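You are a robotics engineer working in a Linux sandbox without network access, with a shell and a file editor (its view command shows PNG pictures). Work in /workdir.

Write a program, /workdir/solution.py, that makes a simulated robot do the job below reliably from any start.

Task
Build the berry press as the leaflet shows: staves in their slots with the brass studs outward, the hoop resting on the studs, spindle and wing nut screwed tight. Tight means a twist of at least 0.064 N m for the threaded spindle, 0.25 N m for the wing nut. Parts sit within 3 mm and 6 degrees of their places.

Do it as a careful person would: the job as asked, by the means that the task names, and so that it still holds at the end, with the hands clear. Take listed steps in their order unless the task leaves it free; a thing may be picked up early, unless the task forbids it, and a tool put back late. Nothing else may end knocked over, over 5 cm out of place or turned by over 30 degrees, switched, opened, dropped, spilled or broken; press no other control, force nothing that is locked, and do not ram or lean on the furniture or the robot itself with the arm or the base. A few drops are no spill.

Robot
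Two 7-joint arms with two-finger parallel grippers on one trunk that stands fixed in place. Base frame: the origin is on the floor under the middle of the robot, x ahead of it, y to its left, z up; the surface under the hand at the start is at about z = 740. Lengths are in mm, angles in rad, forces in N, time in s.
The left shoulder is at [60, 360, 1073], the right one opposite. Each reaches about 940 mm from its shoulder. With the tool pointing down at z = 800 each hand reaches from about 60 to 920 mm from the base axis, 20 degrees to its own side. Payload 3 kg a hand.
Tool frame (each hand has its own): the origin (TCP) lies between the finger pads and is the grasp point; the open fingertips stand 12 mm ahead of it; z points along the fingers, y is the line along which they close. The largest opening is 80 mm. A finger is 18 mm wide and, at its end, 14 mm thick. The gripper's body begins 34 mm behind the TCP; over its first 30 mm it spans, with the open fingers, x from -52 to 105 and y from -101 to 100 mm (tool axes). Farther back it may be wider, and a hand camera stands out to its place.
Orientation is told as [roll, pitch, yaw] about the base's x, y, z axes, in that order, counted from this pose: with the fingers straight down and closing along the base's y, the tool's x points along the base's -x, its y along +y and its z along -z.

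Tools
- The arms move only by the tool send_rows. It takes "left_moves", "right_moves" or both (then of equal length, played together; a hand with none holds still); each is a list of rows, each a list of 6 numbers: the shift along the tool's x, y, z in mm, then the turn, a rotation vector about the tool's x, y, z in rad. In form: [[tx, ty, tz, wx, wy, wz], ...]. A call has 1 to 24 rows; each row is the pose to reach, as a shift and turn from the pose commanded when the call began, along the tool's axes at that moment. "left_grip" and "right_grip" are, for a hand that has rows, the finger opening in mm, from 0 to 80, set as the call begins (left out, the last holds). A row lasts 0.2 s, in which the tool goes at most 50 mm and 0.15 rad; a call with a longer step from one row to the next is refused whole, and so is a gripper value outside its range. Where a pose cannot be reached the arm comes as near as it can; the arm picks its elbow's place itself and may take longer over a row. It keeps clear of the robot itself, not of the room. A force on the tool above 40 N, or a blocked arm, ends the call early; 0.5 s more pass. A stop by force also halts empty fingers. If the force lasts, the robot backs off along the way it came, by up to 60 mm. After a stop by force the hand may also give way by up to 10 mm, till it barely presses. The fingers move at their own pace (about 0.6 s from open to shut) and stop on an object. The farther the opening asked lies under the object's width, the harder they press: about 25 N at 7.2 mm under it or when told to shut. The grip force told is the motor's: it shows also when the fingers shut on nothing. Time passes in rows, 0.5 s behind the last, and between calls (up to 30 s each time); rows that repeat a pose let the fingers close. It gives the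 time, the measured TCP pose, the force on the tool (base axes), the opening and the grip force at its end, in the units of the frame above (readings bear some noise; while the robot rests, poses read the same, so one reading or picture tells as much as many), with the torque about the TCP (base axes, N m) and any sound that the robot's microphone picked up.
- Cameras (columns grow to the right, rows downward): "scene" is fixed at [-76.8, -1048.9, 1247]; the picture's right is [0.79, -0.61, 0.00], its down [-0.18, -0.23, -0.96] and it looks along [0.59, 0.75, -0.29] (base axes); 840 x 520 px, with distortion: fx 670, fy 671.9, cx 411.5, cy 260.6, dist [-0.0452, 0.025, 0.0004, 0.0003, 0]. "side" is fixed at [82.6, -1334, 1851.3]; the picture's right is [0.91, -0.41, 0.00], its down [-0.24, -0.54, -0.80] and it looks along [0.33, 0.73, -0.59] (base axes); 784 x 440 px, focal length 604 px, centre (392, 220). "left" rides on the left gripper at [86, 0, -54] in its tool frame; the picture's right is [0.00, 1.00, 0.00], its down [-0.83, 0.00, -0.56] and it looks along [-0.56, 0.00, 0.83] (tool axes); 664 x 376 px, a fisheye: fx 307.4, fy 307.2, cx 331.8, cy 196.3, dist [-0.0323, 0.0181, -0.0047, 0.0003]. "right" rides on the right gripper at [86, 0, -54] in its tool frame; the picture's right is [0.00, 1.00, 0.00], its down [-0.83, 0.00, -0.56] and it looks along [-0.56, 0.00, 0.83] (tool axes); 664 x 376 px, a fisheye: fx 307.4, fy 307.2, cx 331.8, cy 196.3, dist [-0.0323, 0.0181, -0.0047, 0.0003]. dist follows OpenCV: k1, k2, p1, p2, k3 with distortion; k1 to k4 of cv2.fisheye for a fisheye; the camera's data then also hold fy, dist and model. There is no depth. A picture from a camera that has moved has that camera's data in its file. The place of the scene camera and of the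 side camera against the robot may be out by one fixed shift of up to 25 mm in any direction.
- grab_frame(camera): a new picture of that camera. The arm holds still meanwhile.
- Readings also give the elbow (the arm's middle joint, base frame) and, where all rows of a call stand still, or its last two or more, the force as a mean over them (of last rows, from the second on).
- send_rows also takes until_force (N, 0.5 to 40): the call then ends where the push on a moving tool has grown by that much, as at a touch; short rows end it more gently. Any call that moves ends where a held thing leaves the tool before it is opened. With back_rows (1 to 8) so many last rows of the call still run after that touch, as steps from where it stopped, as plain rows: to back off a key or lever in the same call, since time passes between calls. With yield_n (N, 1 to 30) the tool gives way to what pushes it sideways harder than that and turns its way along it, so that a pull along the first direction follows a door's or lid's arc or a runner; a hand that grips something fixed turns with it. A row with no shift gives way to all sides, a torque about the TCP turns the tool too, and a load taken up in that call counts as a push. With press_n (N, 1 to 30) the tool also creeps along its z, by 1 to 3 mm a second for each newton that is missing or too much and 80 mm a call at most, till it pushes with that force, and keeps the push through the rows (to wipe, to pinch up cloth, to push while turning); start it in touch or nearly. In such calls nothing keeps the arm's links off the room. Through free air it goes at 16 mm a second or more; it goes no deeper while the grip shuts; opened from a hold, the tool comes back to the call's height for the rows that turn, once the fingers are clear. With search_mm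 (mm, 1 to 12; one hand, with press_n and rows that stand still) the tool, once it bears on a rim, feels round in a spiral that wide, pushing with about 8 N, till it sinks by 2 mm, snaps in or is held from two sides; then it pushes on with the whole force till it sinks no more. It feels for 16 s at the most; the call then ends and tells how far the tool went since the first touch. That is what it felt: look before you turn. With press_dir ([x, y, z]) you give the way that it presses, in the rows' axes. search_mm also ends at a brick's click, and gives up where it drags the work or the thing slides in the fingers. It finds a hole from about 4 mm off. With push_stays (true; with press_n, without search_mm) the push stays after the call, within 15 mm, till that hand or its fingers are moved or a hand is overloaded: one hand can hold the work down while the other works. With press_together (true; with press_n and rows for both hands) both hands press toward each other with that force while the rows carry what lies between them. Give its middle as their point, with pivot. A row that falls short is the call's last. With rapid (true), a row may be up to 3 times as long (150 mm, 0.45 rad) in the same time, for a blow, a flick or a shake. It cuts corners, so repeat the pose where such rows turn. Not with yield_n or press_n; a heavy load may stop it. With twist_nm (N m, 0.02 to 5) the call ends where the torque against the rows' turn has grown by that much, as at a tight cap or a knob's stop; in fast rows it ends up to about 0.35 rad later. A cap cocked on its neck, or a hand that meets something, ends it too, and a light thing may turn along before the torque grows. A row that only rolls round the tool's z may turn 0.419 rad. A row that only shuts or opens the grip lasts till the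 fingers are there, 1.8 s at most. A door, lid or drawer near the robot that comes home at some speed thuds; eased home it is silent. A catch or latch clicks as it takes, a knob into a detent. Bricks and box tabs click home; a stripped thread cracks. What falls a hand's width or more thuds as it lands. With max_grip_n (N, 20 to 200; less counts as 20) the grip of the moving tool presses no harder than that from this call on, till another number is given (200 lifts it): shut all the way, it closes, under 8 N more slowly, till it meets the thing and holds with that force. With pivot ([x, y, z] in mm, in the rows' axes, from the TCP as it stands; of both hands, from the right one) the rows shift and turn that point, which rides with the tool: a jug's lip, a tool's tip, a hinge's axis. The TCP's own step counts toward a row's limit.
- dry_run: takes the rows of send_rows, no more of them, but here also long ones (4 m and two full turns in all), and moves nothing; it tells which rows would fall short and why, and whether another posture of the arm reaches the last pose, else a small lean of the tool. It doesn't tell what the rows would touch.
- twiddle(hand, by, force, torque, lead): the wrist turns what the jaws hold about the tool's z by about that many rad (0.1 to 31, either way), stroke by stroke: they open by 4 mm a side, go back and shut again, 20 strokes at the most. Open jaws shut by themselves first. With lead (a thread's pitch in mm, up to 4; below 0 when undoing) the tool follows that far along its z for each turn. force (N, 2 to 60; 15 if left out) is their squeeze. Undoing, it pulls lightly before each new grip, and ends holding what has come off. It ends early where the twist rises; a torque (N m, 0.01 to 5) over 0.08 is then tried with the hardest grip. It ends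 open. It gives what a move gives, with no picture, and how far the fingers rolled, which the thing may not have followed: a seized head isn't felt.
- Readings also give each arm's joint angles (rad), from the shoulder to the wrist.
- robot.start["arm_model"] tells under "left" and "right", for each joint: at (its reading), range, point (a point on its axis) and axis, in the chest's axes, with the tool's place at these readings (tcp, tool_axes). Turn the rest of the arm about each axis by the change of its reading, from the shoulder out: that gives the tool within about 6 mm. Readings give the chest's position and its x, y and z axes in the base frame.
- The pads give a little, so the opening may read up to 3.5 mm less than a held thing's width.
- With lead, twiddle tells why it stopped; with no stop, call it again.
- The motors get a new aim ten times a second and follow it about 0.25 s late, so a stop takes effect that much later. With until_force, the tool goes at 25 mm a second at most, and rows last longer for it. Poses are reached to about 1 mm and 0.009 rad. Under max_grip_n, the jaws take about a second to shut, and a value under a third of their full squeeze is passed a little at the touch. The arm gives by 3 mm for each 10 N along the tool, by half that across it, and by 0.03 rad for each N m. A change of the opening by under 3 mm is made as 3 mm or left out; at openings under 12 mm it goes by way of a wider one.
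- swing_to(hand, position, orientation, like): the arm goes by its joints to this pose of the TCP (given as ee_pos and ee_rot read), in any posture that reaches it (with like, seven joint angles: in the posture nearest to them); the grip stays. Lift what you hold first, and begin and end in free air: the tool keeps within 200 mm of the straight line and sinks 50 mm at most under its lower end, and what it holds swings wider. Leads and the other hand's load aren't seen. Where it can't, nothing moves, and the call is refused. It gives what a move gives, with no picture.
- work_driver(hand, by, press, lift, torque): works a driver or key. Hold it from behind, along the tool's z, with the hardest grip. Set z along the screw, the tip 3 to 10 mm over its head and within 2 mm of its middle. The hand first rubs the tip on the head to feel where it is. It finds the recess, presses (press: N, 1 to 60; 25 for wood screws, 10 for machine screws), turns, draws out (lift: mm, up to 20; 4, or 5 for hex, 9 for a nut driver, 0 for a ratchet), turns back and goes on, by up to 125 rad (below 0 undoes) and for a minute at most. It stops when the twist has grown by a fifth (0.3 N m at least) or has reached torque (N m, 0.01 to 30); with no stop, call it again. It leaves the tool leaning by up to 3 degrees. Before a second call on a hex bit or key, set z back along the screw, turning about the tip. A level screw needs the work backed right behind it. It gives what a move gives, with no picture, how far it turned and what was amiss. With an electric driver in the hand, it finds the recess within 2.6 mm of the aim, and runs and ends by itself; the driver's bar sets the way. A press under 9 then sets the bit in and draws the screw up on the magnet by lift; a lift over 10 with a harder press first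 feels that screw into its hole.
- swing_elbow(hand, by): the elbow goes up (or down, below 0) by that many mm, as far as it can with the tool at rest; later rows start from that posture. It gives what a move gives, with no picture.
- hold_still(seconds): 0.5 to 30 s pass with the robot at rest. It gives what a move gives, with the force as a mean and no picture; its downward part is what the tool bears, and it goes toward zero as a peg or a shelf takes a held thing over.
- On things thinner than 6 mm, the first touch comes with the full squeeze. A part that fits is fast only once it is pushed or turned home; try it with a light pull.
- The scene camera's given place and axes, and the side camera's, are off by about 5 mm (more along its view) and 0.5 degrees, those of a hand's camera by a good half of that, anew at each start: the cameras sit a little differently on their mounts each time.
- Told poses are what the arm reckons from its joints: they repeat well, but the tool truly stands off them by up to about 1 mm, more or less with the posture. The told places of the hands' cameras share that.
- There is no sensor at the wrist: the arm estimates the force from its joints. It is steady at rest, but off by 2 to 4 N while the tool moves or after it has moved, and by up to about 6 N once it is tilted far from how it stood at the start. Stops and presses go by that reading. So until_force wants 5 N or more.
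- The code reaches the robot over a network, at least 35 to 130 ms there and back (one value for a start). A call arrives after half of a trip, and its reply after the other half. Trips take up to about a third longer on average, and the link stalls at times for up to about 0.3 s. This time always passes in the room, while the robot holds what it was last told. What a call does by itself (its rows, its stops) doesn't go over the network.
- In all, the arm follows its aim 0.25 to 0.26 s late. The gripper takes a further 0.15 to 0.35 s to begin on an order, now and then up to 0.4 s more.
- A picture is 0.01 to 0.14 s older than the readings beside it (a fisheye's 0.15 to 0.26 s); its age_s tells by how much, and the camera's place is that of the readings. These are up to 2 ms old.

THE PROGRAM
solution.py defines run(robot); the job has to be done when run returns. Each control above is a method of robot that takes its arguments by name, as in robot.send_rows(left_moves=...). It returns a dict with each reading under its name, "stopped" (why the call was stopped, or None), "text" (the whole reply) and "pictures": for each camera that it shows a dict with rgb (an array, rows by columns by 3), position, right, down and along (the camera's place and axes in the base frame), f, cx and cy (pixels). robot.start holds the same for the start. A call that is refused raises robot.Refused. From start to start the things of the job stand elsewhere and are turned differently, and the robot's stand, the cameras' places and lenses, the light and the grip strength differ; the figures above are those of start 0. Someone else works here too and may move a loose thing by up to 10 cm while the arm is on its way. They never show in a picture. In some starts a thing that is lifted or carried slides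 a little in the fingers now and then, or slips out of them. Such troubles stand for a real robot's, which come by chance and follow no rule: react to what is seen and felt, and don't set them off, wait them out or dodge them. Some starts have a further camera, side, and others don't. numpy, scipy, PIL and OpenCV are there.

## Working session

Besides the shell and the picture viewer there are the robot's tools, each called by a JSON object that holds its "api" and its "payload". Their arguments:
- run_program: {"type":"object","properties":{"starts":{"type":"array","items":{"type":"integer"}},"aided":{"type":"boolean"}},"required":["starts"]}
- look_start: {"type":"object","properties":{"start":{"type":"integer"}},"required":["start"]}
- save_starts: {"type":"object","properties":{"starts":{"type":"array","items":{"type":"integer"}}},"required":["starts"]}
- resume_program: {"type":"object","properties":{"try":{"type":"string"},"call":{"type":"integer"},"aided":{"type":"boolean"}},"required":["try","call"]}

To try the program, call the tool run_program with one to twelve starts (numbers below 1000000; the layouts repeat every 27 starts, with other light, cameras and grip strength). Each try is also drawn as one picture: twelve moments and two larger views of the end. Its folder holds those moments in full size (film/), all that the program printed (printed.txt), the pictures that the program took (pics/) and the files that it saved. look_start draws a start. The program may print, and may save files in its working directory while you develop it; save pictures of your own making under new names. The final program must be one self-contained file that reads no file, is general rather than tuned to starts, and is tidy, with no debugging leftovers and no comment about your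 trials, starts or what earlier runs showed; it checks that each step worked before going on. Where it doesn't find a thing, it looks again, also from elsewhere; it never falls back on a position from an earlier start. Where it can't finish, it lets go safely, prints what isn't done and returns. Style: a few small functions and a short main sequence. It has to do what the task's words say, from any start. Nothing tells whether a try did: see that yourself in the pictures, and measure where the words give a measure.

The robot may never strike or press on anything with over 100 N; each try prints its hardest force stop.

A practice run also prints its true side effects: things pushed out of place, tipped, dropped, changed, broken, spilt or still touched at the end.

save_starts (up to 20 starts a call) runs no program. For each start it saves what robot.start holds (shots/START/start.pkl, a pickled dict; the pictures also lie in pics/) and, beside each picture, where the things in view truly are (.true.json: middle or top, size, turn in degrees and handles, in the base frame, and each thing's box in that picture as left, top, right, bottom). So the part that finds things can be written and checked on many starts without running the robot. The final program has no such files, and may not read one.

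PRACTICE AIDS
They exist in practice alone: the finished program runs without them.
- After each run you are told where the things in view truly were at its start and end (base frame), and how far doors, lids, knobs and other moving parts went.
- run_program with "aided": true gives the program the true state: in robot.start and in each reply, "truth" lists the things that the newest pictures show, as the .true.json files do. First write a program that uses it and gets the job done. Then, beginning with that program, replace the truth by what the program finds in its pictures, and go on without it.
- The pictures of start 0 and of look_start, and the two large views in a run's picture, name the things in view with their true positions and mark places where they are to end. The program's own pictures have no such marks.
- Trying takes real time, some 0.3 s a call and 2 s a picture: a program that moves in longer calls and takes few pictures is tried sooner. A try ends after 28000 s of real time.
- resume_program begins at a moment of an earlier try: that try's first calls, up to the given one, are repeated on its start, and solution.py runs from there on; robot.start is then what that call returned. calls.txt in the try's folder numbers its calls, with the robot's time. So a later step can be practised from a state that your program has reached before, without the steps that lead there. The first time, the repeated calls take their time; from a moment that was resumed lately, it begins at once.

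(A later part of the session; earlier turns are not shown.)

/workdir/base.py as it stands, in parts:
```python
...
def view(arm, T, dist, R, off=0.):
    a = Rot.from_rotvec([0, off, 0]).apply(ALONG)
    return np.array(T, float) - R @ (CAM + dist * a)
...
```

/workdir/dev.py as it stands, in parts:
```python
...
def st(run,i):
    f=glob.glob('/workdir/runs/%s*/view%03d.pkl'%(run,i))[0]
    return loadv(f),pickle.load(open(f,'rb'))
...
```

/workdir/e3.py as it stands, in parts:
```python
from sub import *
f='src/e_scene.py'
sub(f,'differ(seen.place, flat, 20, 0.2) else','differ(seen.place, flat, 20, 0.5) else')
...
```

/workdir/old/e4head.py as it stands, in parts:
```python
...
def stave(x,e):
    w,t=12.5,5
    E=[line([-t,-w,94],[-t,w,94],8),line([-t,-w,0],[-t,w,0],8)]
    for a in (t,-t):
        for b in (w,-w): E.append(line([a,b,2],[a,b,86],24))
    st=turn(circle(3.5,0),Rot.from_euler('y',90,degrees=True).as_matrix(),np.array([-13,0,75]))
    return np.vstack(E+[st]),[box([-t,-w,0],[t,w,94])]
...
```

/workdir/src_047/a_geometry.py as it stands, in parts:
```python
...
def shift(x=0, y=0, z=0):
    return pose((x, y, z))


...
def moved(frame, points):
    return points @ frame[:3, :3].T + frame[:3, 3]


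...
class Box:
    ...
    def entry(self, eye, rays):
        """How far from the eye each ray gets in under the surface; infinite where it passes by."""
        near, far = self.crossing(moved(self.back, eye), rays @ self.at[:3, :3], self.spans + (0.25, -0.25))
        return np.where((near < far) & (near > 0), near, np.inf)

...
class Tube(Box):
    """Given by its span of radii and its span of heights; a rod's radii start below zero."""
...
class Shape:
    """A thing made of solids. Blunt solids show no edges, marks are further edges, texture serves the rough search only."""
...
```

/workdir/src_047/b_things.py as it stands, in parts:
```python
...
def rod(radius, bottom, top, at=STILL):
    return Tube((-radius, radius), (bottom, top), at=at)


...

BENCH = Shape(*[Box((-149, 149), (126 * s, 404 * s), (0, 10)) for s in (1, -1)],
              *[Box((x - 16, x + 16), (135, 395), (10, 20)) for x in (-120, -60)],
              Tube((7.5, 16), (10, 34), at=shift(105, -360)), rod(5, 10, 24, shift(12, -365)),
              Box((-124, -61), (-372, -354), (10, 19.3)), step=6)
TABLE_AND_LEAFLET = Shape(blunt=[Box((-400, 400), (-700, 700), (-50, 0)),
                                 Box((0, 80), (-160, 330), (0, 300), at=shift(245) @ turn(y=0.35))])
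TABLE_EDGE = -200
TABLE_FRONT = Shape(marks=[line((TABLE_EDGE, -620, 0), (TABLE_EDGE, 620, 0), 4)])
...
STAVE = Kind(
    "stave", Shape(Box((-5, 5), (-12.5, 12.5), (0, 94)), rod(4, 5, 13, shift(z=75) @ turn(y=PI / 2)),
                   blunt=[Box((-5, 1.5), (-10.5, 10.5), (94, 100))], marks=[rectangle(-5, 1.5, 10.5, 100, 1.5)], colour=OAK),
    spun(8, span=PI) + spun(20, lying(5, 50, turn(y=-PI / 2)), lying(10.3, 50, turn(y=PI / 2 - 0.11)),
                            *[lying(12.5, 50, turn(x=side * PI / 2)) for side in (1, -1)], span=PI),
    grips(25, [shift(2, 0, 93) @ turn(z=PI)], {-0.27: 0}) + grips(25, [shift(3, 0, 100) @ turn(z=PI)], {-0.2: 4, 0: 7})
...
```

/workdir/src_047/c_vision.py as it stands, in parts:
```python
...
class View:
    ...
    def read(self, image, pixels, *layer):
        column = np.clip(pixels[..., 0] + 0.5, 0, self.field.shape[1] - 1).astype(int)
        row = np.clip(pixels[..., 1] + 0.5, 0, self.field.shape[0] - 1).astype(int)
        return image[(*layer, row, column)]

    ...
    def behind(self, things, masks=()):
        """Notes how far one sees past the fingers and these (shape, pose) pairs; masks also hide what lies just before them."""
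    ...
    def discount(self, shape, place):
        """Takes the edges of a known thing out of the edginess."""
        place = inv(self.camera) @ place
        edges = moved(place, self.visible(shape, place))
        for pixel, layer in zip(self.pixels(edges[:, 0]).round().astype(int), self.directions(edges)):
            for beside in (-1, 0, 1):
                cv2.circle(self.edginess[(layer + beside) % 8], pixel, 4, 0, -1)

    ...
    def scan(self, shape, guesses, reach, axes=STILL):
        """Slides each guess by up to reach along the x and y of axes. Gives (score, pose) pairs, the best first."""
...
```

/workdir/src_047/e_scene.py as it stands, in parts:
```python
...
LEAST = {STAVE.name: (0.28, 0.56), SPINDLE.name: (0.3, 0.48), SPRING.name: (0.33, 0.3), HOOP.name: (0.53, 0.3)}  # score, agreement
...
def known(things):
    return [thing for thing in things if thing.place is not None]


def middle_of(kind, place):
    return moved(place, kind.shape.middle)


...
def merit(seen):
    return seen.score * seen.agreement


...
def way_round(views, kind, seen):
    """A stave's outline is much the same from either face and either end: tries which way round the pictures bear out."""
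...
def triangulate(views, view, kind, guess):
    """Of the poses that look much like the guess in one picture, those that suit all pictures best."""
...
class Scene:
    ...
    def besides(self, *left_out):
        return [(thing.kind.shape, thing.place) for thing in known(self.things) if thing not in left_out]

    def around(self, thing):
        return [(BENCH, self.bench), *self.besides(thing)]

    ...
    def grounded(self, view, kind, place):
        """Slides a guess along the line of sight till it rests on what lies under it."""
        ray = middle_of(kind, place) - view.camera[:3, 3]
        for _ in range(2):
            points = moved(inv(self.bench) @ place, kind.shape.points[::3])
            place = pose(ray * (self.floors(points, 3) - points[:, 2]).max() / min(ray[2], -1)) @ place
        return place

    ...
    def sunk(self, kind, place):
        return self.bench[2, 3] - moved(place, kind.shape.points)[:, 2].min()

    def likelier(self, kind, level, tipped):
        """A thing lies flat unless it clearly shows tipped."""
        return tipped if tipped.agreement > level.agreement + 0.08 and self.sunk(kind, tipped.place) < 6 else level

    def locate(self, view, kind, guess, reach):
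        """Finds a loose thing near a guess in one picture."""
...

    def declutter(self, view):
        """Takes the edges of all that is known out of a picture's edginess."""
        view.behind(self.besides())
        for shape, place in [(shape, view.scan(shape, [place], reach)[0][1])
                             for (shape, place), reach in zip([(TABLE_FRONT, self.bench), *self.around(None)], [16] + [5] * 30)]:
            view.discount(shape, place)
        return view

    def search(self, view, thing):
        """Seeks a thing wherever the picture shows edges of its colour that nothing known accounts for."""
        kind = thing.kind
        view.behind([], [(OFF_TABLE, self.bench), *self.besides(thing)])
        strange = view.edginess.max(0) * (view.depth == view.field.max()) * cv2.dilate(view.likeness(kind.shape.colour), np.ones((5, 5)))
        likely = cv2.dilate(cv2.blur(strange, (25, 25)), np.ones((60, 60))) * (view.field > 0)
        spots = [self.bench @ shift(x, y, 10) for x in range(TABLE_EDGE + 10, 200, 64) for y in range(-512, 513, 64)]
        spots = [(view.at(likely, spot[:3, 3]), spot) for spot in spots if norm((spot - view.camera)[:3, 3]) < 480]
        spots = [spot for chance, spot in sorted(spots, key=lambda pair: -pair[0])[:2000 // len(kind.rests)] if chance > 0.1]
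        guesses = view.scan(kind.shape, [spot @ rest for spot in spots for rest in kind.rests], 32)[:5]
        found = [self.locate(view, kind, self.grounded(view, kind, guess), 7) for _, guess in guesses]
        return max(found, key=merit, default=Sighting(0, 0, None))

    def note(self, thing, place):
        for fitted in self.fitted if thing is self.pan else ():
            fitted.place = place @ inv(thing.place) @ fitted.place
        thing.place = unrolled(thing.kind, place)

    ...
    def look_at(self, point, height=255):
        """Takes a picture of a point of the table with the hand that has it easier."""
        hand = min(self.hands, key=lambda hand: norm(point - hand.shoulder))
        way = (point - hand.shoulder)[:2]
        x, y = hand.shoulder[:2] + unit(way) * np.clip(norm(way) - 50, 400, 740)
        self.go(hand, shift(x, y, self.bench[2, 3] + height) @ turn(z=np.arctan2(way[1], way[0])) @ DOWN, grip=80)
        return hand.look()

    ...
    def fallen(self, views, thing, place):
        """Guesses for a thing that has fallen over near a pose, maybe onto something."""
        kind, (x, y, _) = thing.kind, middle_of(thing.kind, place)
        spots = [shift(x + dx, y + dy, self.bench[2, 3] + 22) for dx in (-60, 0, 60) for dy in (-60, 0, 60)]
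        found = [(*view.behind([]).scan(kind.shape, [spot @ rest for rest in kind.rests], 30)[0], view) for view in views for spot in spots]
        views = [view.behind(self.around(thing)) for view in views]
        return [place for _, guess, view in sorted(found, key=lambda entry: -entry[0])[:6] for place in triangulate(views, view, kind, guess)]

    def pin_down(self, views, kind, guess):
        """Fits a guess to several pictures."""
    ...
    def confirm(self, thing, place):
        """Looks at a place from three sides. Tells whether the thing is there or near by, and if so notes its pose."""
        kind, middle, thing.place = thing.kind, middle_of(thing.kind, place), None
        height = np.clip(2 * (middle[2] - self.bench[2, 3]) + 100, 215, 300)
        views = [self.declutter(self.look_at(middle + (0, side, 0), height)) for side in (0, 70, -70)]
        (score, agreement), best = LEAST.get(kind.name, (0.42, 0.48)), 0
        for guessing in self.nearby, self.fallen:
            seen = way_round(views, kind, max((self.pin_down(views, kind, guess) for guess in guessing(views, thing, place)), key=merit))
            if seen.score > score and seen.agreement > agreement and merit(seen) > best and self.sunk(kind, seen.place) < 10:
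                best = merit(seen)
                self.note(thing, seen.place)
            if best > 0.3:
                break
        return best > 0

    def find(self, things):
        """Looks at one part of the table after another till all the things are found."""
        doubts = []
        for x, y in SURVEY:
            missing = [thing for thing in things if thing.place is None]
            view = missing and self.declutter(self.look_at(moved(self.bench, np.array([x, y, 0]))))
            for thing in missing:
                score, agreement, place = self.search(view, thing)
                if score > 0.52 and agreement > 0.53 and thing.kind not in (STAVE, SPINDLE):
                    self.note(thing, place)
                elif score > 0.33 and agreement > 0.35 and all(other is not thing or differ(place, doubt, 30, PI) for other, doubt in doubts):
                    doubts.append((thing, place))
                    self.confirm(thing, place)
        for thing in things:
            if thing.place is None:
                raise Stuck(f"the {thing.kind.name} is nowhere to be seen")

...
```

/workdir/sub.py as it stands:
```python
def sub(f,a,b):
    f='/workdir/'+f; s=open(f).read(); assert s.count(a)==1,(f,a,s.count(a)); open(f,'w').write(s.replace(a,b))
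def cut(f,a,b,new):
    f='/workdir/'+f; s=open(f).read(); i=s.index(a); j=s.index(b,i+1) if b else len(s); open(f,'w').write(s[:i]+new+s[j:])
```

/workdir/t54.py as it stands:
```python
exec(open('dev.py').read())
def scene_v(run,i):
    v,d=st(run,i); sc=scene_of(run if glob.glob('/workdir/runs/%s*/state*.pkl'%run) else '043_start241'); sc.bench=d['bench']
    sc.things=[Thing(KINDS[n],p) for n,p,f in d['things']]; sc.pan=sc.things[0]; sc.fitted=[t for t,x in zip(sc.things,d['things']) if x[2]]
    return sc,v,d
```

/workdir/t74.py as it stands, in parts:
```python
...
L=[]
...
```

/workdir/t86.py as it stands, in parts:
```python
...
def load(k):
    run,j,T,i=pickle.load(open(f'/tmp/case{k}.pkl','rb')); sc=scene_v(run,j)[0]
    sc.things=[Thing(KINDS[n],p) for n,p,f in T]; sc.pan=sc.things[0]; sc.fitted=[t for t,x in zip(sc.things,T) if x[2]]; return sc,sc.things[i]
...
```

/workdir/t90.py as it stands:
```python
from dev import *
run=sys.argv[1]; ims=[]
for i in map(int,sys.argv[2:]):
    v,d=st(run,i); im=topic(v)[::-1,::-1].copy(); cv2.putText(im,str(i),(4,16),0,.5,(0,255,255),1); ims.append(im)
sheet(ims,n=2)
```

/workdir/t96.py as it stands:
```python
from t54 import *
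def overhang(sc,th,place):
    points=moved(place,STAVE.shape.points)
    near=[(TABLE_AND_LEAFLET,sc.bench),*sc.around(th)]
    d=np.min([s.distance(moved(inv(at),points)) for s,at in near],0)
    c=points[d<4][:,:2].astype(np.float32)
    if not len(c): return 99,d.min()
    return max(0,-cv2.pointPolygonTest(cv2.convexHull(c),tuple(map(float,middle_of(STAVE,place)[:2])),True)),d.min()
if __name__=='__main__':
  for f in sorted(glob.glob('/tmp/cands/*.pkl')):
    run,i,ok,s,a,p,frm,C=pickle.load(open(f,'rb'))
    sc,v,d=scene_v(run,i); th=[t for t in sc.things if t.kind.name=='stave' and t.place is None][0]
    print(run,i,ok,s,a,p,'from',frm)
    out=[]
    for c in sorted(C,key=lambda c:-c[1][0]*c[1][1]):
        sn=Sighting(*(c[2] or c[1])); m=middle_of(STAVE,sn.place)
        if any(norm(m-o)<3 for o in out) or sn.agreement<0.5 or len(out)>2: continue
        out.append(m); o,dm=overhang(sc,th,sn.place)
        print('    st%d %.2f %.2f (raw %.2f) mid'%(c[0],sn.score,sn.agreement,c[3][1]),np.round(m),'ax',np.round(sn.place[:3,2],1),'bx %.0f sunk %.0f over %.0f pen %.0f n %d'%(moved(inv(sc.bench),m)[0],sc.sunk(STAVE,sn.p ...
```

```bash
cd /workdir; sleep 60; ps aux | grep t95 | wc -l; python3 t96.py
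```

```text
2
043_start223 52 False 0.30 0.39 [712. 283. 758.] from [689. 320. 801.]
043_start223 59 True 0.35 0.63 [688. 248. 801.] from [692. 266. 799.]
    st1 0.55 0.77 (raw 0.60) mid [689. 270. 811.] ax [-0.  -0.5  0.9] bx -68 sunk -23 over 16 pen 3 n 511
    st0 0.35 0.63 (raw 0.42) mid [688. 248. 801.] ax [-0.  -0.5  0.9] bx -68 sunk -12 over 0 pen -4 n 504
043_start223 126 False 0.51 0.54 [687. 256. 801.] from [716. 250. 767.]
    st1 0.48 0.67 (raw 0.63) mid [696. 252. 806.] ax [-0.  -0.3  0.9] bx -60 sunk -15 over 4 pen -5 n 457
043_start246 41 False 0.43 0.44 [548. 180. 753.] from [633. 169. 799.]
044_start257 55 False 0.41 0.37 [546. 128. 749.] from [604.  51. 789.]
044_start257 58 False 0.23 0.43 [581. 235. 820.] from [674. 260. 801.]
    st0 0.11 0.51 (raw 0.25) mid [645. 296. 799.] ax [-0.4  0.4  0.8] bx -95 sunk -12 over 0 pen -5 n 180
044_start260 54 True 0.33 0.73 [688. 280. 777.] from [704. 279. 801.]
    st1 0.44 0.70 (raw 0.58) mid [668. 280. 796.] ax [-0.7  0.   0.7] bx -103 sunk -23 over 0 pen -4 n 368
    st1 0.34 0.73 (raw 0.37) mid [689. 280. 777.] ax [ 0.7 -0.  -0.7] bx -82 sunk -6 over 0 pen -5 n 184
    st1 0.31 0.64 (raw 0.43) mid [682. 280. 783.] ax [ 0.7 -0.  -0.7] bx -88 sunk -12 over 0 pen -4 n 278
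045_start218 90 False 0.42 0.57 [666. 414. 748.] from [638. 431. 790.]
    st1 0.42 0.57 (raw 0.48) mid [666. 414. 748.] ax [ 0.4  0.8 -0.4] bx -73 sunk 16 over 0 pen -16 n 341
045_start250 73 False 0.18 0.56 [ 533. -115.  731.] from [606. -41. 789.]
045_start250 76 False 0.40 0.51 [546. 412. 755.] from [629. 321. 801.]
    st1 0.41 0.51 (raw 0.43) mid [546. 418. 755.] ax [ 0.1  0.8 -0.5] bx -211 sunk 10 over 13 pen -10 n 350
045_start251 31 False 0.43 0.51 [ 550. -140.  742.] from [637. -67. 790.]
    st1 0.42 0.53 (raw 0.43) mid [ 550. -139.  740.] ax [-0.1  0.7  0.7] bx -210 sunk 35 over 0 pen -25 n 343
045_start251 34 False 0.25 0.28 [797. -64. 802.] from [701.  17. 801.]
045_start251 53 False 0.32 0.55 [591. -24. 752.] from [680. -31. 790.]
    st1 0.37 0.72 (raw 0.44) mid [ 622. -119.  800.] ax [-0.4 -0.9  0.2] bx -139 sunk -36 over 0 pen -1 n 356
    st1 0.32 0.54 (raw 0.35) mid [591. -24. 752.] ax [-1.  -0.1  0. ] bx -175 sunk 1 over 0 pen -1 n 320
    st1 0.34 0.51 (raw 0.41) mid [592. -21. 759.] ax [-1.  -0.1  0. ] bx -175 sunk -10 over 25 pen -2 n 337
045_start251 56 False 0.25 0.38 [591. 234. 745.] from [653. 228. 801.]
045_start252 61 True 0.30 0.69 [668.   2. 793.] from [681. -43. 789.]
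    st1 0.29 0.70 (raw 0.34) mid [668.   2. 793.] ax [0.4 0.9 0. ] bx -74 sunk -45 over 0 pen -1 n 227
    st1 0.33 0.53 (raw 0.38) mid [672.   1. 789.] ax [0.4 0.9 0.1] bx -70 sunk -41 over 0 pen -7 n 234
045_start252 84 True 0.49 0.61 [558.  74. 758.] from [664.  94. 809.]
    st1 0.52 0.66 (raw 0.55) mid [561.  74. 758.] ax [-1.  -0.  -0.2] bx -180 sunk 3 over 0 pen -3 n 376
    st1 0.49 0.61 (raw 0.51) mid [558.  74. 758.] ax [-1.  -0.  -0.2] bx -184 sunk 2 over 0 pen -2 n 366
    st1 0.51 0.56 (raw 0.49) mid [567.  68. 758.] ax [1.  0.  0.2] bx -174 sunk 1 over 4 pen -3 n 339
045_start253 47 False 0.28 0.70 [692.  85. 754.] from [707.  26. 789.]
    st1 0.26 0.75 (raw 0.28) mid [692.  85. 754.] ax [-1.   0.3  0.1] bx -83 sunk -0 over 0 pen -0 n 211
    st1 0.25 0.78 (raw 0.29) mid [689.  78. 755.] ax [-1.   0.3  0. ] bx -86 sunk -1 over 0 pen -1 n 185
045_start253 50 True 0.41 0.72 [692.  85. 754.] from [711. 129. 801.]
    st1 0.41 0.71 (raw 0.49) mid [691.  77. 755.] ax [ 1.  -0.3 -0. ] bx -84 sunk -2 over 0 pen -1 n 341
    st1 0.42 0.72 (raw 0.48) mid [692.  85. 754.] ax [-1.   0.3  0. ] bx -83 sunk -1 over 0 pen -1 n 386
    st1 0.40 0.62 (raw 0.44) mid [688.  87. 753.] ax [-1.   0.3  0. ] bx -87 sunk -2 over 0 pen -3 n 336
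045_start253 54 True 0.37 0.70 [692.  85. 755.] from [695.  84. 760.]
    st1 0.37 0.69 (raw 0.40) mid [692.  85. 755.] ax [-1.   0.3  0.1] bx -84 sunk -2 over 0 pen -1 n 326
    st1 0.31 0.77 (raw 0.32) mid [684.  76. 758.] ax [-1.   0.3  0. ] bx -91 sunk -3 over 0 pen -5 n 208
    st1 0.31 0.68 (raw 0.40) mid [694.  76. 756.] ax [ 1.  -0.3 -0. ] bx -81 sunk -3 over 0 pen -1 n 299
045_start254 33 True 0.36 0.75 [635.   4. 802.] from [580.  -9. 789.]
    st1 0.36 0.75 (raw 0.49) mid [635.   4. 802.] ax [ 1.   0.2 -0. ] bx -107 sunk -54 over 0 pen 1 n 349
045_start254 50 True 0.43 0.66 [ 622. -118.  749.] from [674. -44. 789.]
    st1 0.42 0.73 (raw 0.42) mid [ 622. -118.  752.] ax [-1.  -0.2 -0. ] bx -118 sunk -2 over 2 pen 2 n 254
    st1 0.35 0.70 (raw 0.41) mid [ 620. -118.  743.] ax [1.  0.2 0. ] bx -120 sunk 5 over 0 pen -5 n 222
    st1 0.29 0.69 (raw 0.38) mid [ 627. -117.  742.] ax [ 1.   0.2 -0. ] bx -113 sunk 7 over 0 pen -7 n 205
045_start254 57 True 0.34 0.60 [649. -86. 794.] from [672. -34. 789.]
    st1 0.33 0.71 (raw 0.38) mid [647. -73. 794.] ax [ 0.1  1.  -0.1] bx -94 sunk -44 over 0 pen -0 n 235
    st1 0.29 0.66 (raw 0.29) mid [664. -77. 767.] ax [ 0.3  0.8 -0.5] bx -77 sunk -3 over 0 pen -10 n 123
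    st1 0.31 0.61 (raw 0.32) mid [654. -80. 786.] ax [ 0.3  0.8 -0.5] bx -87 sunk -21 over 0 pen -10 n 147
045_start255 73 True 0.34 0.69 [745. -31. 749.] from [664.  11. 789.]
    st1 0.34 0.68 (raw 0.40) mid [745. -31. 749.] ax [0.7 0.7 0. ] bx 5 sunk 1 over 0 pen -1 n 246
045_start257 66 False 0.39 0.42 [521. 116. 762.] from [597.  58. 789.]
045_start257 69 False 0.28 0.40 [545. 271. 751.] from [614. 208. 801.]
045_start257 80 False 0.38 0.57 [523. -61. 741.] from [605. -35. 789.]
    st1 0.38 0.54 (raw 0.43) mid [523. -60. 741.] ax [-0.1  0.8  0.6] bx -216 sunk 29 over 0 pen -25 n 352
    st0 0.13 0.56 (raw 0.15) mid [635. -15. 782.] ax [0.5 0.4 0.7] bx -103 sunk -2 over 0 pen -10 n 77
    st0 0.13 0.54 (raw 0.15) mid [640. -13. 778.] ax [0.5 0.4 0.8] bx -99 sunk 4 over 0 pen -10 n 58
045_start257 83 False 0.22 0.41 [594. 173. 747.] from [675. 156. 801.]
045_start258 89 False 0.41 0.48 [536. -59. 762.] from [576.  20. 790.]
    st1 0.36 0.51 (raw 0.41) mid [543. -86. 751.] ax [ 0.1  0.9 -0.3] bx -196 sunk 6 over 15 pen -6 n 281
045_start258 92 False 0.40 0.41 [547. 272. 743.] from [613. 267. 801.]
045_start258 117 False 0.11 0.51 [622. 103. 745.] from [701.  63. 750.]
    st0 0.14 0.56 (raw 0.16) mid [692.  96. 740.] ax [-0.4  0.4  0.8] bx -47 sunk 47 over 0 pen -24 n 213
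045_start261 67 False 0.19 0.51 [665.  11. 761.] from [649.  67. 789.]
    st1 0.20 0.52 (raw 0.21) mid [665.  11. 762.] ax [-0.5  0.4  0.8] bx -67 sunk 23 over 0 pen -23 n 83
045_start261 70 False 0.38 0.52 [551. 228. 748.] from [612. 262. 801.]
047_start262 69 True 0.51 0.77 [604. 404. 801.] from [604. 404. 801.]
    st0 0.51 0.77 (raw 0.58) mid [604. 404. 801.] ax [0. 0. 1.] bx -127 sunk -10 over 0 pen -5 n 465
    st1 0.50 0.60 (raw 0.57) mid [612. 404. 811.] ax [0. 0. 1.] bx -119 sunk -21 over 0 pen 1 n 425
    st1 0.48 0.51 (raw 0.50) mid [604. 404. 811.] ax [-0.  0.  1.] bx -127 sunk -21 over 0 pen 1 n 509
047_start262 80 True 0.49 0.75 [605. 339. 802.] from [605. 352. 801.]
    st0 0.50 0.75 (raw 0.60) mid [605. 339. 802.] ax [ 0.  -0.3  1. ] bx -128 sunk -10 over 0 pen -5 n 505
    st0 0.43 0.74 (raw 0.60) mid [613. 340. 797.] ax [ 0.   0.3 -1. ] bx -120 sunk -6 over 0 pen -5 n 360
047_start262 92 False 0.51 0.45 [548. 374. 764.] from [606. 301. 801.]
    st1 0.26 0.54 (raw 0.63) mid [607. 247. 810.] ax [ 0.3 -0.8 -0.5] bx -127 sunk -35 over 99 pen 15 n 316
    st1 0.21 0.62 (raw 0.65) mid [604. 246. 815.] ax [ 0.3 -0.8 -0.6] bx -130 sunk -37 over 99 pen 17 n 335
047_start262 101 False 0.31 0.47 [550.  14. 749.] from [543. -66. 747.]
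047_start262 105 False 0.24 0.38 [788. -71. 739.] from [787.  10. 747.]
047_start262 109 False 0.32 0.47 [496. 336. 841.] from [538. 346. 761.]
    st0 0.30 0.56 (raw 0.56) mid [531. 370. 756.] ax [ 0.3 -0.6 -0.7] bx -201 sunk 27 over 0 pen -24 n 348
    st1 0.28 0.52 (raw 0.47) mid [524. 476. 745.] ax [ 0.2  0.9 -0.4] bx -206 sunk 26 over 0 pen -25 n 406
    st1 0.27 0.51 (raw 0.44) mid [531. 472. 748.] ax [ 0.3  0.8 -0.6] bx -199 sunk 30 over 0 pen -24 n 376
047_start262 113 False 0.44 0.44 [549. 312. 775.] from [640. 230. 757.]
    st0 0.21 0.51 (raw 0.24) mid [620. 243. 752.] ax [-0.4  0.3  0.9] bx -114 sunk 38 over 0 pen -24 n 243
    st1 0.08 0.69 (raw 0.53) mid [647. 235. 755.] ax [-0.1  1.   0.1] bx -87 sunk -2 over 0 pen -5 n 325
047_start275 93 True 0.31 0.57 [587. -58. 837.] from [576. -48. 843.]
    st0 0.31 0.57 (raw 0.45) mid [587. -58. 837.] ax [ 0.3 -0.2  0.9] bx -150 sunk -50 over 5 pen -4 n 434
    st1 0.25 0.53 (raw 0.37) mid [546. -98. 749.] ax [-0.1  0.9  0.5] bx -192 sunk 23 over 0 pen -23 n 280
047_start275 99 False 0.40 0.46 [ 554. -185.  740.] from [ 607. -269.  800.]
```

```bash
cd /workdir; cat > t97.py <<'E'
from t96 import *
BOARDS=Shape(*BENCH.sharp[:2],*BENCH.sharp[4:],step=6)
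def declutter(self,view):
    view.behind(self.besides())
    for shape, place in [(shape, view.scan(shape, [place], reach)[0][1]) for (shape, place), reach in zip([(TABLE_FRONT, self.bench), (BOARDS,self.bench), *self.besides()], [16] + [5] * 30)]:
        view.discount(shape, place)
    return view
run,i=sys.argv[1],int(sys.argv[2]); frm=pickle.load(open(f'/tmp/cands/{run}_{i:03d}.pkl','rb'))[6]
sc,v,d=scene_v(run,i); th=[t for t in sc.things if t.kind.name=='stave' and t.place is None][0]; kind=STAVE
prev=[t.place for t in known(scene_v(run,i-1)[0].things) if t.kind.name=='stave' and norm(middle_of(t.kind,t.place)-frm)<6]
if not prev:
    sc0,v0,_=scene_v(run,i-1); prev=[sc.search(sc.declutter(v0),th).place]
place=prev[0]; print(np.round(middle_of(kind,place)))
views=[declutter(sc,st(run,j)[0]) for j in (i,i+1,i+2)]
for stage,guessing in enumerate((sc.nearby,sc.fallen)):
    F=[sc.pin_down(views,kind,g) for g in guessing(views,th,place)]
    for s in sorted([s for s in F if s.agreement>.48],key=merit)[-4:]:
        sn=way_round(views,kind,s); print(stage,'%.2f %.2f>%.2f'%(sn.score,s.agreement,sn.agreement),np.round(middle_of(kind,sn.place)),np.round(sn.place[:3,2],2),np.round(sn.place[:3,0],2),'sunk %.0f'%sc.sunk(kind,sn.place))
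E
export OMP_NUM_THREADS=1; (python3 t97.py 047_start262 92 > /tmp/a.txt 2>&1 &); python3 t97.py 047_start262 113; sleep 10; cat /tmp/a.txt; python3 t90.py 047_start262 92 93 94 112
```

```text
[640. 230. 757.]
0 0.56 0.54>0.62 [634. 234. 779.] [ 0.07 -0.99 -0.09] [-0.08 -0.1   0.99] sunk -25
0 0.51 0.63>0.63 [635. 244. 770.] [-0.19  0.93  0.3 ] [ 0.08  0.32 -0.94] sunk -13
0 0.53 0.61>0.63 [640. 230. 763.] [ 0.13 -0.97 -0.18] [ 0.14  0.2  -0.97] sunk -8
0 0.52 0.65>0.65 [633. 242. 774.] [-0.16  0.96  0.25] [ 0.04  0.26 -0.97] sunk -20
1 0.61 0.61>0.59 [629. 237. 779.] [ 0.05  0.99 -0.14] [-0.86  0.11  0.5 ] sunk -18
1 0.59 0.66>0.66 [635. 237. 777.] [-0.06  1.    0.07] [ 0.86  0.09 -0.51] sunk -22
1 0.59 0.66>0.70 [646. 236. 756.] [ 0.1  -0.99 -0.13] [ 0.49  0.16 -0.86] sunk -3
1 0.61 0.67>0.67 [631. 237. 782.] [ 0.06  0.99 -0.14] [ 0.52 -0.15 -0.84] sunk -29
[607. 301. 800.]
1 0.56 0.59>0.59 [637. 238. 770.] [ 0.17  0.95 -0.26] [-0.41  0.31  0.86] sunk -5
1 0.65 0.65>0.65 [622. 220. 789.] [ 0.45 -0.6  -0.66] [0.84 0.04 0.55] sunk -8
1 0.57 0.78>0.78 [643. 231. 751.] [-0.   -1.    0.08] [-0.62 -0.06 -0.78] sunk 1
1 0.63 0.74>0.74 [640. 233. 755.] [-0.03  1.   -0.03] [-0.63 -0.05 -0.78] sunk -4
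```

View /workdir/v/a.png

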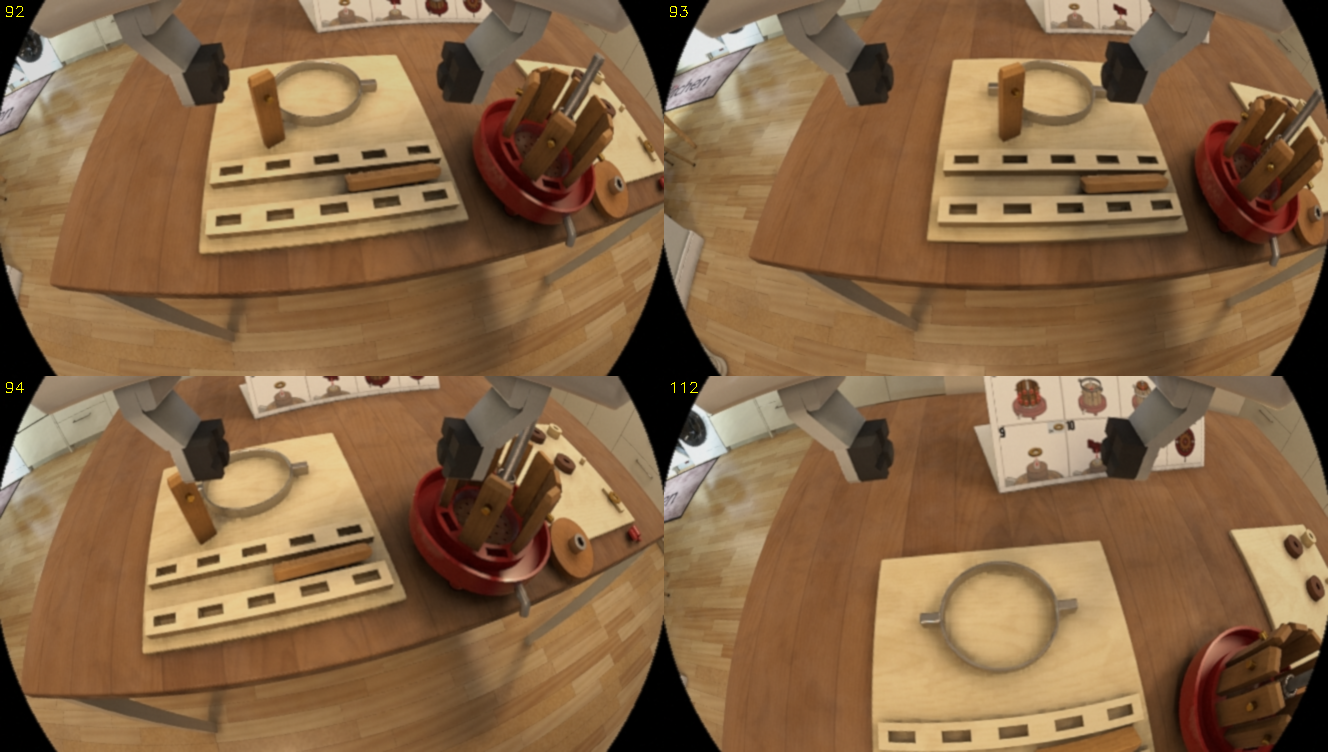

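```bash
cd /workdir; python3 - <<'E'
from sub import *
cut('src/b_things.py','BENCH = Shape(','TABLE_AND_LEAFLET =','''BOARDS = Shape(*[Box((-149, 149), (126 * s, 404 * s), (0, 10)) for s in (1, -1)], Tube((7.5, 16), (10, 34), at=shift(105, -360)),
               rod(5, 10, 24, shift(12, -365)), Box((-124, -61), (-372, -354), (10, 19.3)), step=6)
BENCH = Shape(*BOARDS.sharp, *[Box((x - 16, x + 16), (135, 395), (10, 20)) for x in (-120, -60)], step=6)
''')
cut('src/e_scene.py','    def declutter(','    def search(','''    def declutter(self, view):
        """Takes the edges of what is known out of a picture's edginess; not the rack's, since a stave may lie right along them."""
        view.behind(self.besides())
        edged = [(TABLE_FRONT, self.bench, 16), (BOARDS, self.bench, 5), *[(shape, place, 5) for shape, place in self.besides()]]
        for shape, place in [(shape, view.scan(shape, [place], reach)[0][1]) for shape, place, reach in edged]:
            view.discount(shape, place)
        return view

''')
cut('src/e_scene.py','        views = [self.declutter(self.look_at(middle','    def find(self','''        views = [self.declutter(self.look_at(middle + aside, height)) for aside in ((25, 0, 0), (-55, 70, 0), (-55, -70, 0))]
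        (score, agreement), found = LEAST.get(kind.name, (0.42, 0.48)), []
        for guessing in self.nearby, self.fallen:
            fits = [self.pin_down(views, kind, guess) for guess in guessing(views, thing, place)]
            for seen in sorted((seen for seen in fits if seen.agreement > agreement - 0.08), key=merit)[-4:]:
                seen = way_round(views, kind, seen)
                if seen.agreement > agreement and seen.score > score - 0.07 * (seen.agreement > 0.68) and self.sunk(kind, seen.place) < 10:
                    found.append(seen)
            if any(merit(seen) > 0.3 for seen in found):
                break
        if found:
            self.note(thing, max(found, key=merit).place)
        return bool(found)

''')
E
cat sub.py; sed -n '/def confirm/,/def find(/p' src/e_scene.py; sed -n '/^BOARDS/,/^TABLE_EDGE/p' src/b_things.py; grep -n "search v" runs/047_start26[28]/log.txt | head -20
```

```text
def sub(f,a,b):
    f='/workdir/'+f; s=open(f).read(); assert s.count(a)==1,(f,a,s.count(a)); open(f,'w').write(s.replace(a,b))
def cut(f,a,b,new):
    f='/workdir/'+f; s=open(f).read(); i=s.index(a); j=s.index(b,i+1) if b else len(s); open(f,'w').write(s[:i]+new+s[j:])
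    def confirm(self, thing, place):
        """Looks at a place from three sides. Tells whether the thing is there or near by, and if so notes its pose."""
        kind, middle, thing.place = thing.kind, middle_of(thing.kind, place), None
        height = np.clip(2 * (middle[2] - self.bench[2, 3]) + 100, 215, 300)
        views = [self.declutter(self.look_at(middle + aside, height)) for aside in ((25, 0, 0), (-55, 70, 0), (-55, -70, 0))]
        (score, agreement), found = LEAST.get(kind.name, (0.42, 0.48)), []
        for guessing in self.nearby, self.fallen:
            fits = [self.pin_down(views, kind, guess) for guess in guessing(views, thing, place)]
            for seen in sorted((seen for seen in fits if seen.agreement > agreement - 0.08), key=merit)[-4:]:
                seen = way_round(views, kind, seen)
                if seen.agreement > agreement and seen.score > score - 0.07 * (seen.agreement > 0.68) and self.sunk(kind, seen.place) < 10:
                    found.append(seen)
            if any(merit(seen) > 0.3 for seen in found):
                break
        if found:
            self.note(thing, max(found, key=merit).place)
        return bool(found)

    def find(self, things):
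BOARDS = Shape(*[Box((-149, 149), (126 * s, 404 * s), (0, 10)) for s in (1, -1)], Tube((7.5, 16), (10, 34), at=shift(105, -360)),
               rod(5, 10, 24, shift(12, -365)), Box((-124, -61), (-372, -354), (10, 19.3)), step=6)
BENCH = Shape(*BOARDS.sharp, *[Box((x - 16, x + 16), (135, 395), (10, 20)) for x in (-120, -60)], step=6)
TABLE_AND_LEAFLET = Shape(blunt=[Box((-400, 400), (-700, 700), (-50, 0)),
                                 Box((0, 80), (-160, 330), (0, 300), at=shift(245) @ turn(y=0.35))])
TABLE_EDGE = -200
runs/047_start262/log.txt:6:[23 48s]   search v6 pressure plate 0.69 0.87 [585.8 -95.1 748.2  -0.7 -12.5  -1.1]
runs/047_start262/log.txt:7:[23 48s]   search v6 strainer disc 0.40 0.60 [ 911.4 -142.7  750.9    0.8    7.4    4.8]
runs/047_start262/log.txt:9:[35 61s]   search v6 spacer 0.76 0.88 [ 838.7 -243.8  750.3    0.     0.     4.4]
runs/047_start262/log.txt:10:[35 61s]   search v6 spacer 0.76 0.83 [ 748.3 -249.2  750.1    0.     0.    -5.9]
runs/047_start262/log.txt:11:[35 61s]   search v6 washer 0.63 0.81 [ 646.6 -325.9  763.7    0.2    6.3    1.1]
runs/047_start262/log.txt:12:[35 61s]   search v6 wing nut 0.57 0.53 [ 579.8 -320.7  751.5   80.4  -65.   -87. ]
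runs/047_start262/log.txt:13:[35 61s]   search v6 spring 0.47 0.81 [ 763.8 -107.5  750.5    0.     0.     4.4]
runs/047_start262/log.txt:15:[56 128s]   search v14 hoop 0.60 0.58 [793.5 302.7 749.3   0.    0.    0.7]
runs/047_start262/log.txt:202:[529 967s]   search v100 stave 0.37 0.61 [ 543.  -115.8  745.3  -64.9   64.4   72.5]
runs/047_start262/log.txt:205:[547 1037s]   search v104 stave 0.34 0.36 [ 837.1    9.6  748.4 -109.   -29.5  114.8]
runs/047_start262/log.txt:208:[566 1112s]   search v108 stave 0.58 0.70 [533.7 296.2 766.6 -97.3  -5.9  -6.2]
runs/047_start262/log.txt:211:[582 1171s]   search v112 stave 0.37 0.86 [642.6 180.3 755.1 -66.4  63.5  74.1]
runs/047_start262/log.txt:214:[599 1231s]   search v116 stave 0.51 0.53 [ 539.1 -388.2  752.3  -81.6   -8.6   -7.4]
runs/047_start262/log.txt:217:[619 1303s]   search v121 stave 0.43 0.67 [ 546.7 -201.6  760.   -76.2   67.2   60.8]
runs/047_start262/log.txt:220:[640 1380s]   search v126 stave 0.48 0.59 [516.5 490.  769.5  99.9  -3.8   4.7]
runs/047_start262/log.txt:223:[656 1437s]   search v130 stave 0.36 0.60 [771.4 150.7 745.2  -0.9  83.7   1. ]
runs/047_start268/log.txt:6:[22 43s]   search v6 pressure plate 0.76 0.93 [ 650.7 -223.9  747.7  -12.2    0.3    1.5]
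runs/047_start268/log.txt:7:[22 43s]   search v6 strainer disc 0.70 0.78 [ 830.5 -285.8  749.6    0.     0.    -0.6]
runs/047_start268/log.txt:8:[22 43s]   search v6 spacer 0.77 0.89 [ 829.7 -389.4  749.8    0.     0.     2.9]
runs/047_start268/log.txt:9:[22 43s]   search v6 spacer 0.76 0.89 [ 736.9 -279.9  749.8    0.     0.    -0.6]
```

```bash
cd /workdir; python3 - <<'E'
from sub import *
sub('src/e_scene.py','''    def likelier(''','''    def on_table(self, kind, place):
        """Whether a guess lies within the table's front edge, which itself looks much like a stave."""
        return moved(inv(self.bench), middle_of(kind, place))[0] > TABLE_EDGE + (15 if kind is STAVE else -15)

    def likelier(''')
sub('src/e_scene.py','''        guesses = view.scan(kind.shape, [spot @ rest for spot in spots for rest in kind.rests], 32)[:5]
        found = [self.locate(view, kind, self.grounded(view, kind, guess), 7) for _, guess in guesses]
''','''        guesses = view.scan(kind.shape, [spot @ rest for spot in spots for rest in kind.rests], 32)
        guesses = [guess for _, guess in guesses if self.on_table(kind, guess)][:5]
        found = [self.locate(view, kind, self.grounded(view, kind, guess), 7) for guess in guesses]
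''')
sub('src/e_scene.py','''        found = [(*view.behind([]).scan(kind.shape, [spot @ rest for rest in kind.rests], 30)[0], view) for view in views for spot in spots]
        views = [view.behind(self.around(thing)) for view in views]
        return [place for _, guess, view in sorted(found, key=lambda entry: -entry[0])[:6] for place in triangulate(views, view, kind, guess)]
''','''        found = [(*view.behind([]).scan(kind.shape, [spot @ rest for rest in kind.rests], 30)[0], view) for view in views for spot in spots]
        found = sorted((entry for entry in found if self.on_table(kind, entry[1])), key=lambda entry: -entry[0])[:6]
        views = [view.behind(self.around(thing)) for view in views]
        return [place for _, guess, view in found for place in triangulate(views, view, kind, guess)]
''')
E
cat t74.py; cat > t98.py <<'E'
# replays the survey searches of a batch with the present code
from t54 import *
import re
for f in sorted(glob.glob('runs/%s*/log.txt'%sys.argv[1]))[int(sys.argv[2])::2]:
    run=f.split('/')[1]; L=[m for l in open(f) if (m:=re.search(r'search v(\d+) (.*?) ([\d.]+) ([\d.]+) \[(.*?)\]',l))]
    for i in sorted({int(m[1]) for m in L}):
        sc,v,d=scene_v(run,i); old={}
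        for m in L:
            if int(m[1])==i: old.setdefault(m[2],[]).append((float(m[3]),float(m[4]),np.array(m[5].split(),float)[:3]))
        v=sc.declutter(v)
        for t in [t for t in sc.things if t.place is None]:
            s=sc.search(v,t); o=old.get(t.kind.name) and old[t.kind.name].pop(0)
            same=o and s.place is not None and norm(o[2]-s.place[:3,3])<3 and abs(o[0]-s.score)<.04
            if not same and (o or s.score>.33): print(run,i,t.kind.name,'old',o,'new %.2f %.2f'%s[:2],None if s.place is None else np.round(s.place[:3,3]),flush=True)
            if s.score>.52 and s.agreement>.53 or o and o[1]>.5 and t.kind is not STAVE: sc.note(t,s.place)
    print(run,'done',flush=True)
E
export OMP_NUM_THREADS=1; (python3 t98.py 047 0 > /tmp/a.txt 2>&1 &); timeout 570 python3 t98.py 047 1 > /tmp/b.txt 2>&1; cat /tmp/a.txt /tmp/b.txt
```

```text
# replays every logged confirm of some runs with the present code
from t54 import *
import re
L=[]
for f in sorted(sum([glob.glob('runs/%s*/log.txt'%r) for r in sys.argv[2:]],[])):
    for l in open(f):
        if m:=re.search(r'CONFIRM v(\d+) (.*?) (True|False) ([\d.]+) ([\d.]+) \[(.*?)\] axis \[(.*?)\] from \[(.*?)\]',l):
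            if m[3]=='False' or float(m[4])*float(m[5])<.3: L.append((f.split('/')[1],int(m[1]),m[2],m[3],m[4],m[5],np.array(m[6].split(),float),np.array(m[8].split(),float)))
for run,i,name,ok,s,a,p,frm in L[int(sys.argv[1])::2]:
    sc,v,d=scene_v(run,i); th=[t for t in sc.things if t.kind.name==name and t.place is None]
    th=th[0]; it=iter([st(run,j)[0] for j in (i,i+1,i+2)]); sc.look_at=lambda *a:next(it)
    prev=[t.place for t in known(scene_v(run,i-1)[0].things) if t.kind.name==name and norm(middle_of(t.kind,t.place)-frm)<6]
    place=prev[0] if prev else pose(frm-th.kind.shape.middle)
    got=[]; g=Scene.confirm.__globals__; old=g['way_round']; g['way_round']=lambda *a:(got.append(old(*a)),got[-1])[1]
    t0=time.time(); r=sc.confirm(th,place); g['way_round']=old
    tr=[t for t in d.get('truth') or [] if name.split()[-1] in t['name']]
    e=min([norm(middle_of(th.kind,th.place)-t['centre']) for t in tr],default=-1) if r else -1
    print(f'{run[:3]}_{run[9:]} v{i} {name[:6]} was {ok[0]} {s}/{a} now {str(r)[0]}',' '.join(f'{x.score:.2f}/{x.agreement:.2f}' for x in got),f'err {e:.0f}',(np.round(middle_of(th.kind,th.place)),round(th.place[2,2],2)) if r else '',flush=True)
047_start262 100 stave old (0.37, 0.61, array([ 543. , -115.8,  745.3])) new 0.36 0.55 [554. 200. 745.]
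047_start262 108 stave old (0.58, 0.7, array([533.7, 296.2, 766.6])) new 0.62 0.66 [641. 193. 763.]
047_start262 112 stave old (0.37, 0.86, array([642.6, 180.3, 755.1])) new 0.51 0.72 [652. 279. 782.]
047_start262 116 stave old (0.51, 0.53, array([ 539.1, -388.2,  752.3])) new 0.28 0.37 [596. -61. 752.]
047_start262 121 stave old (0.43, 0.67, array([ 546.7, -201.6,  760. ])) new 0.64 0.75 [639. 181. 769.]
047_start262 126 stave old (0.48, 0.59, array([516.5, 490. , 769.5])) new 0.66 0.71 [630. 201. 784.]
047_start262 130 stave old (0.36, 0.6, array([771.4, 150.7, 745.2])) new 0.37 0.58 [760. 159. 770.]
047_start262 done
047_start271 done
047_start274 done
047_start276 done
047_start278 done
047_start280 done
047_start268 done
047_start272 done
047_start275 102 stave old (0.44, 0.49, array([ 545.2, -333.1,  750.2])) new 0.36 0.50 [ 641. -208.  748.]
047_start275 114 stave old (0.37, 0.53, array([676.6, 322.6, 743. ])) new 0.40 0.51 [733. 324. 743.]
047_start275 118 stave old (0.42, 0.54, array([ 545.9, -567.9,  757.1])) new 0.38 0.45 [ 638. -200.  766.]
047_start275 126 stave old (0.51, 0.53, array([541.8,   9.8, 750.2])) new 0.50 0.53 [553.  12. 745.]
047_start275 135 stave old (0.34, 0.82, array([517.6, 120.9, 754.4])) new 0.38 0.54 [890. -70. 738.]
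047_start275 done
047_start277 done
047_start279 6 washer old (0.62, 0.82, array([ 647.2, -417.3,  761.5])) new 0.63 0.80 [ 649. -419.  758.]
047_start279 done
047_start281 done
```

```bash
cd /workdir; python3 - <<'E'
s=open('t74.py').read()
s=s.replace("            if m[3]=='False' or float(m[4])*float(m[5])<.3: L.append","            if int(m[1]) in W.get(f.split('/')[1],()) or m[2]!='stave' and f[5:8]=='047': L.append")
s=s.replace("L=[]","""L=[]
W={'047_start262':[69,80,92,109,113,131],'045_start253':[47,54],'045_start251':[31,53,56],'045_start250':[76],'045_start257':[69,83],'045_start258':[92,117],'045_start261':[70],'044_start257':[58],'044_start260':[54],'043_start223':[52,59,126],'043_start246':[26,41],'045_start218':[90],'045_start252':[61,84],'045_start254':[57],'047_start275':[93,115],'045_start255':[73]}""")
s=s.replace("""' '.join(f'{x.score:.2f}/{x.agreement:.2f}' for x in got),f'err {e:.0f}',""","""p,'|',' '.join(f'{x.score:.2f}/{x.agreement:.2f}' for x in got[-3:]),""")
open('t99.py','w').write(s)
E
export OMP_NUM_THREADS=1; (nohup python3 t99.py 0 04 > /tmp/a.txt 2>&1 &); (nohup python3 t99.py 1 04 > /tmp/b.txt 2>&1 &); sleep 575; cat /tmp/a.txt /tmp/b.txt | wc -l
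```

```text
10
```

```bash
sleep 575; cat /tmp/a.txt /tmp/b.txt | wc -l
```

```text
20
```

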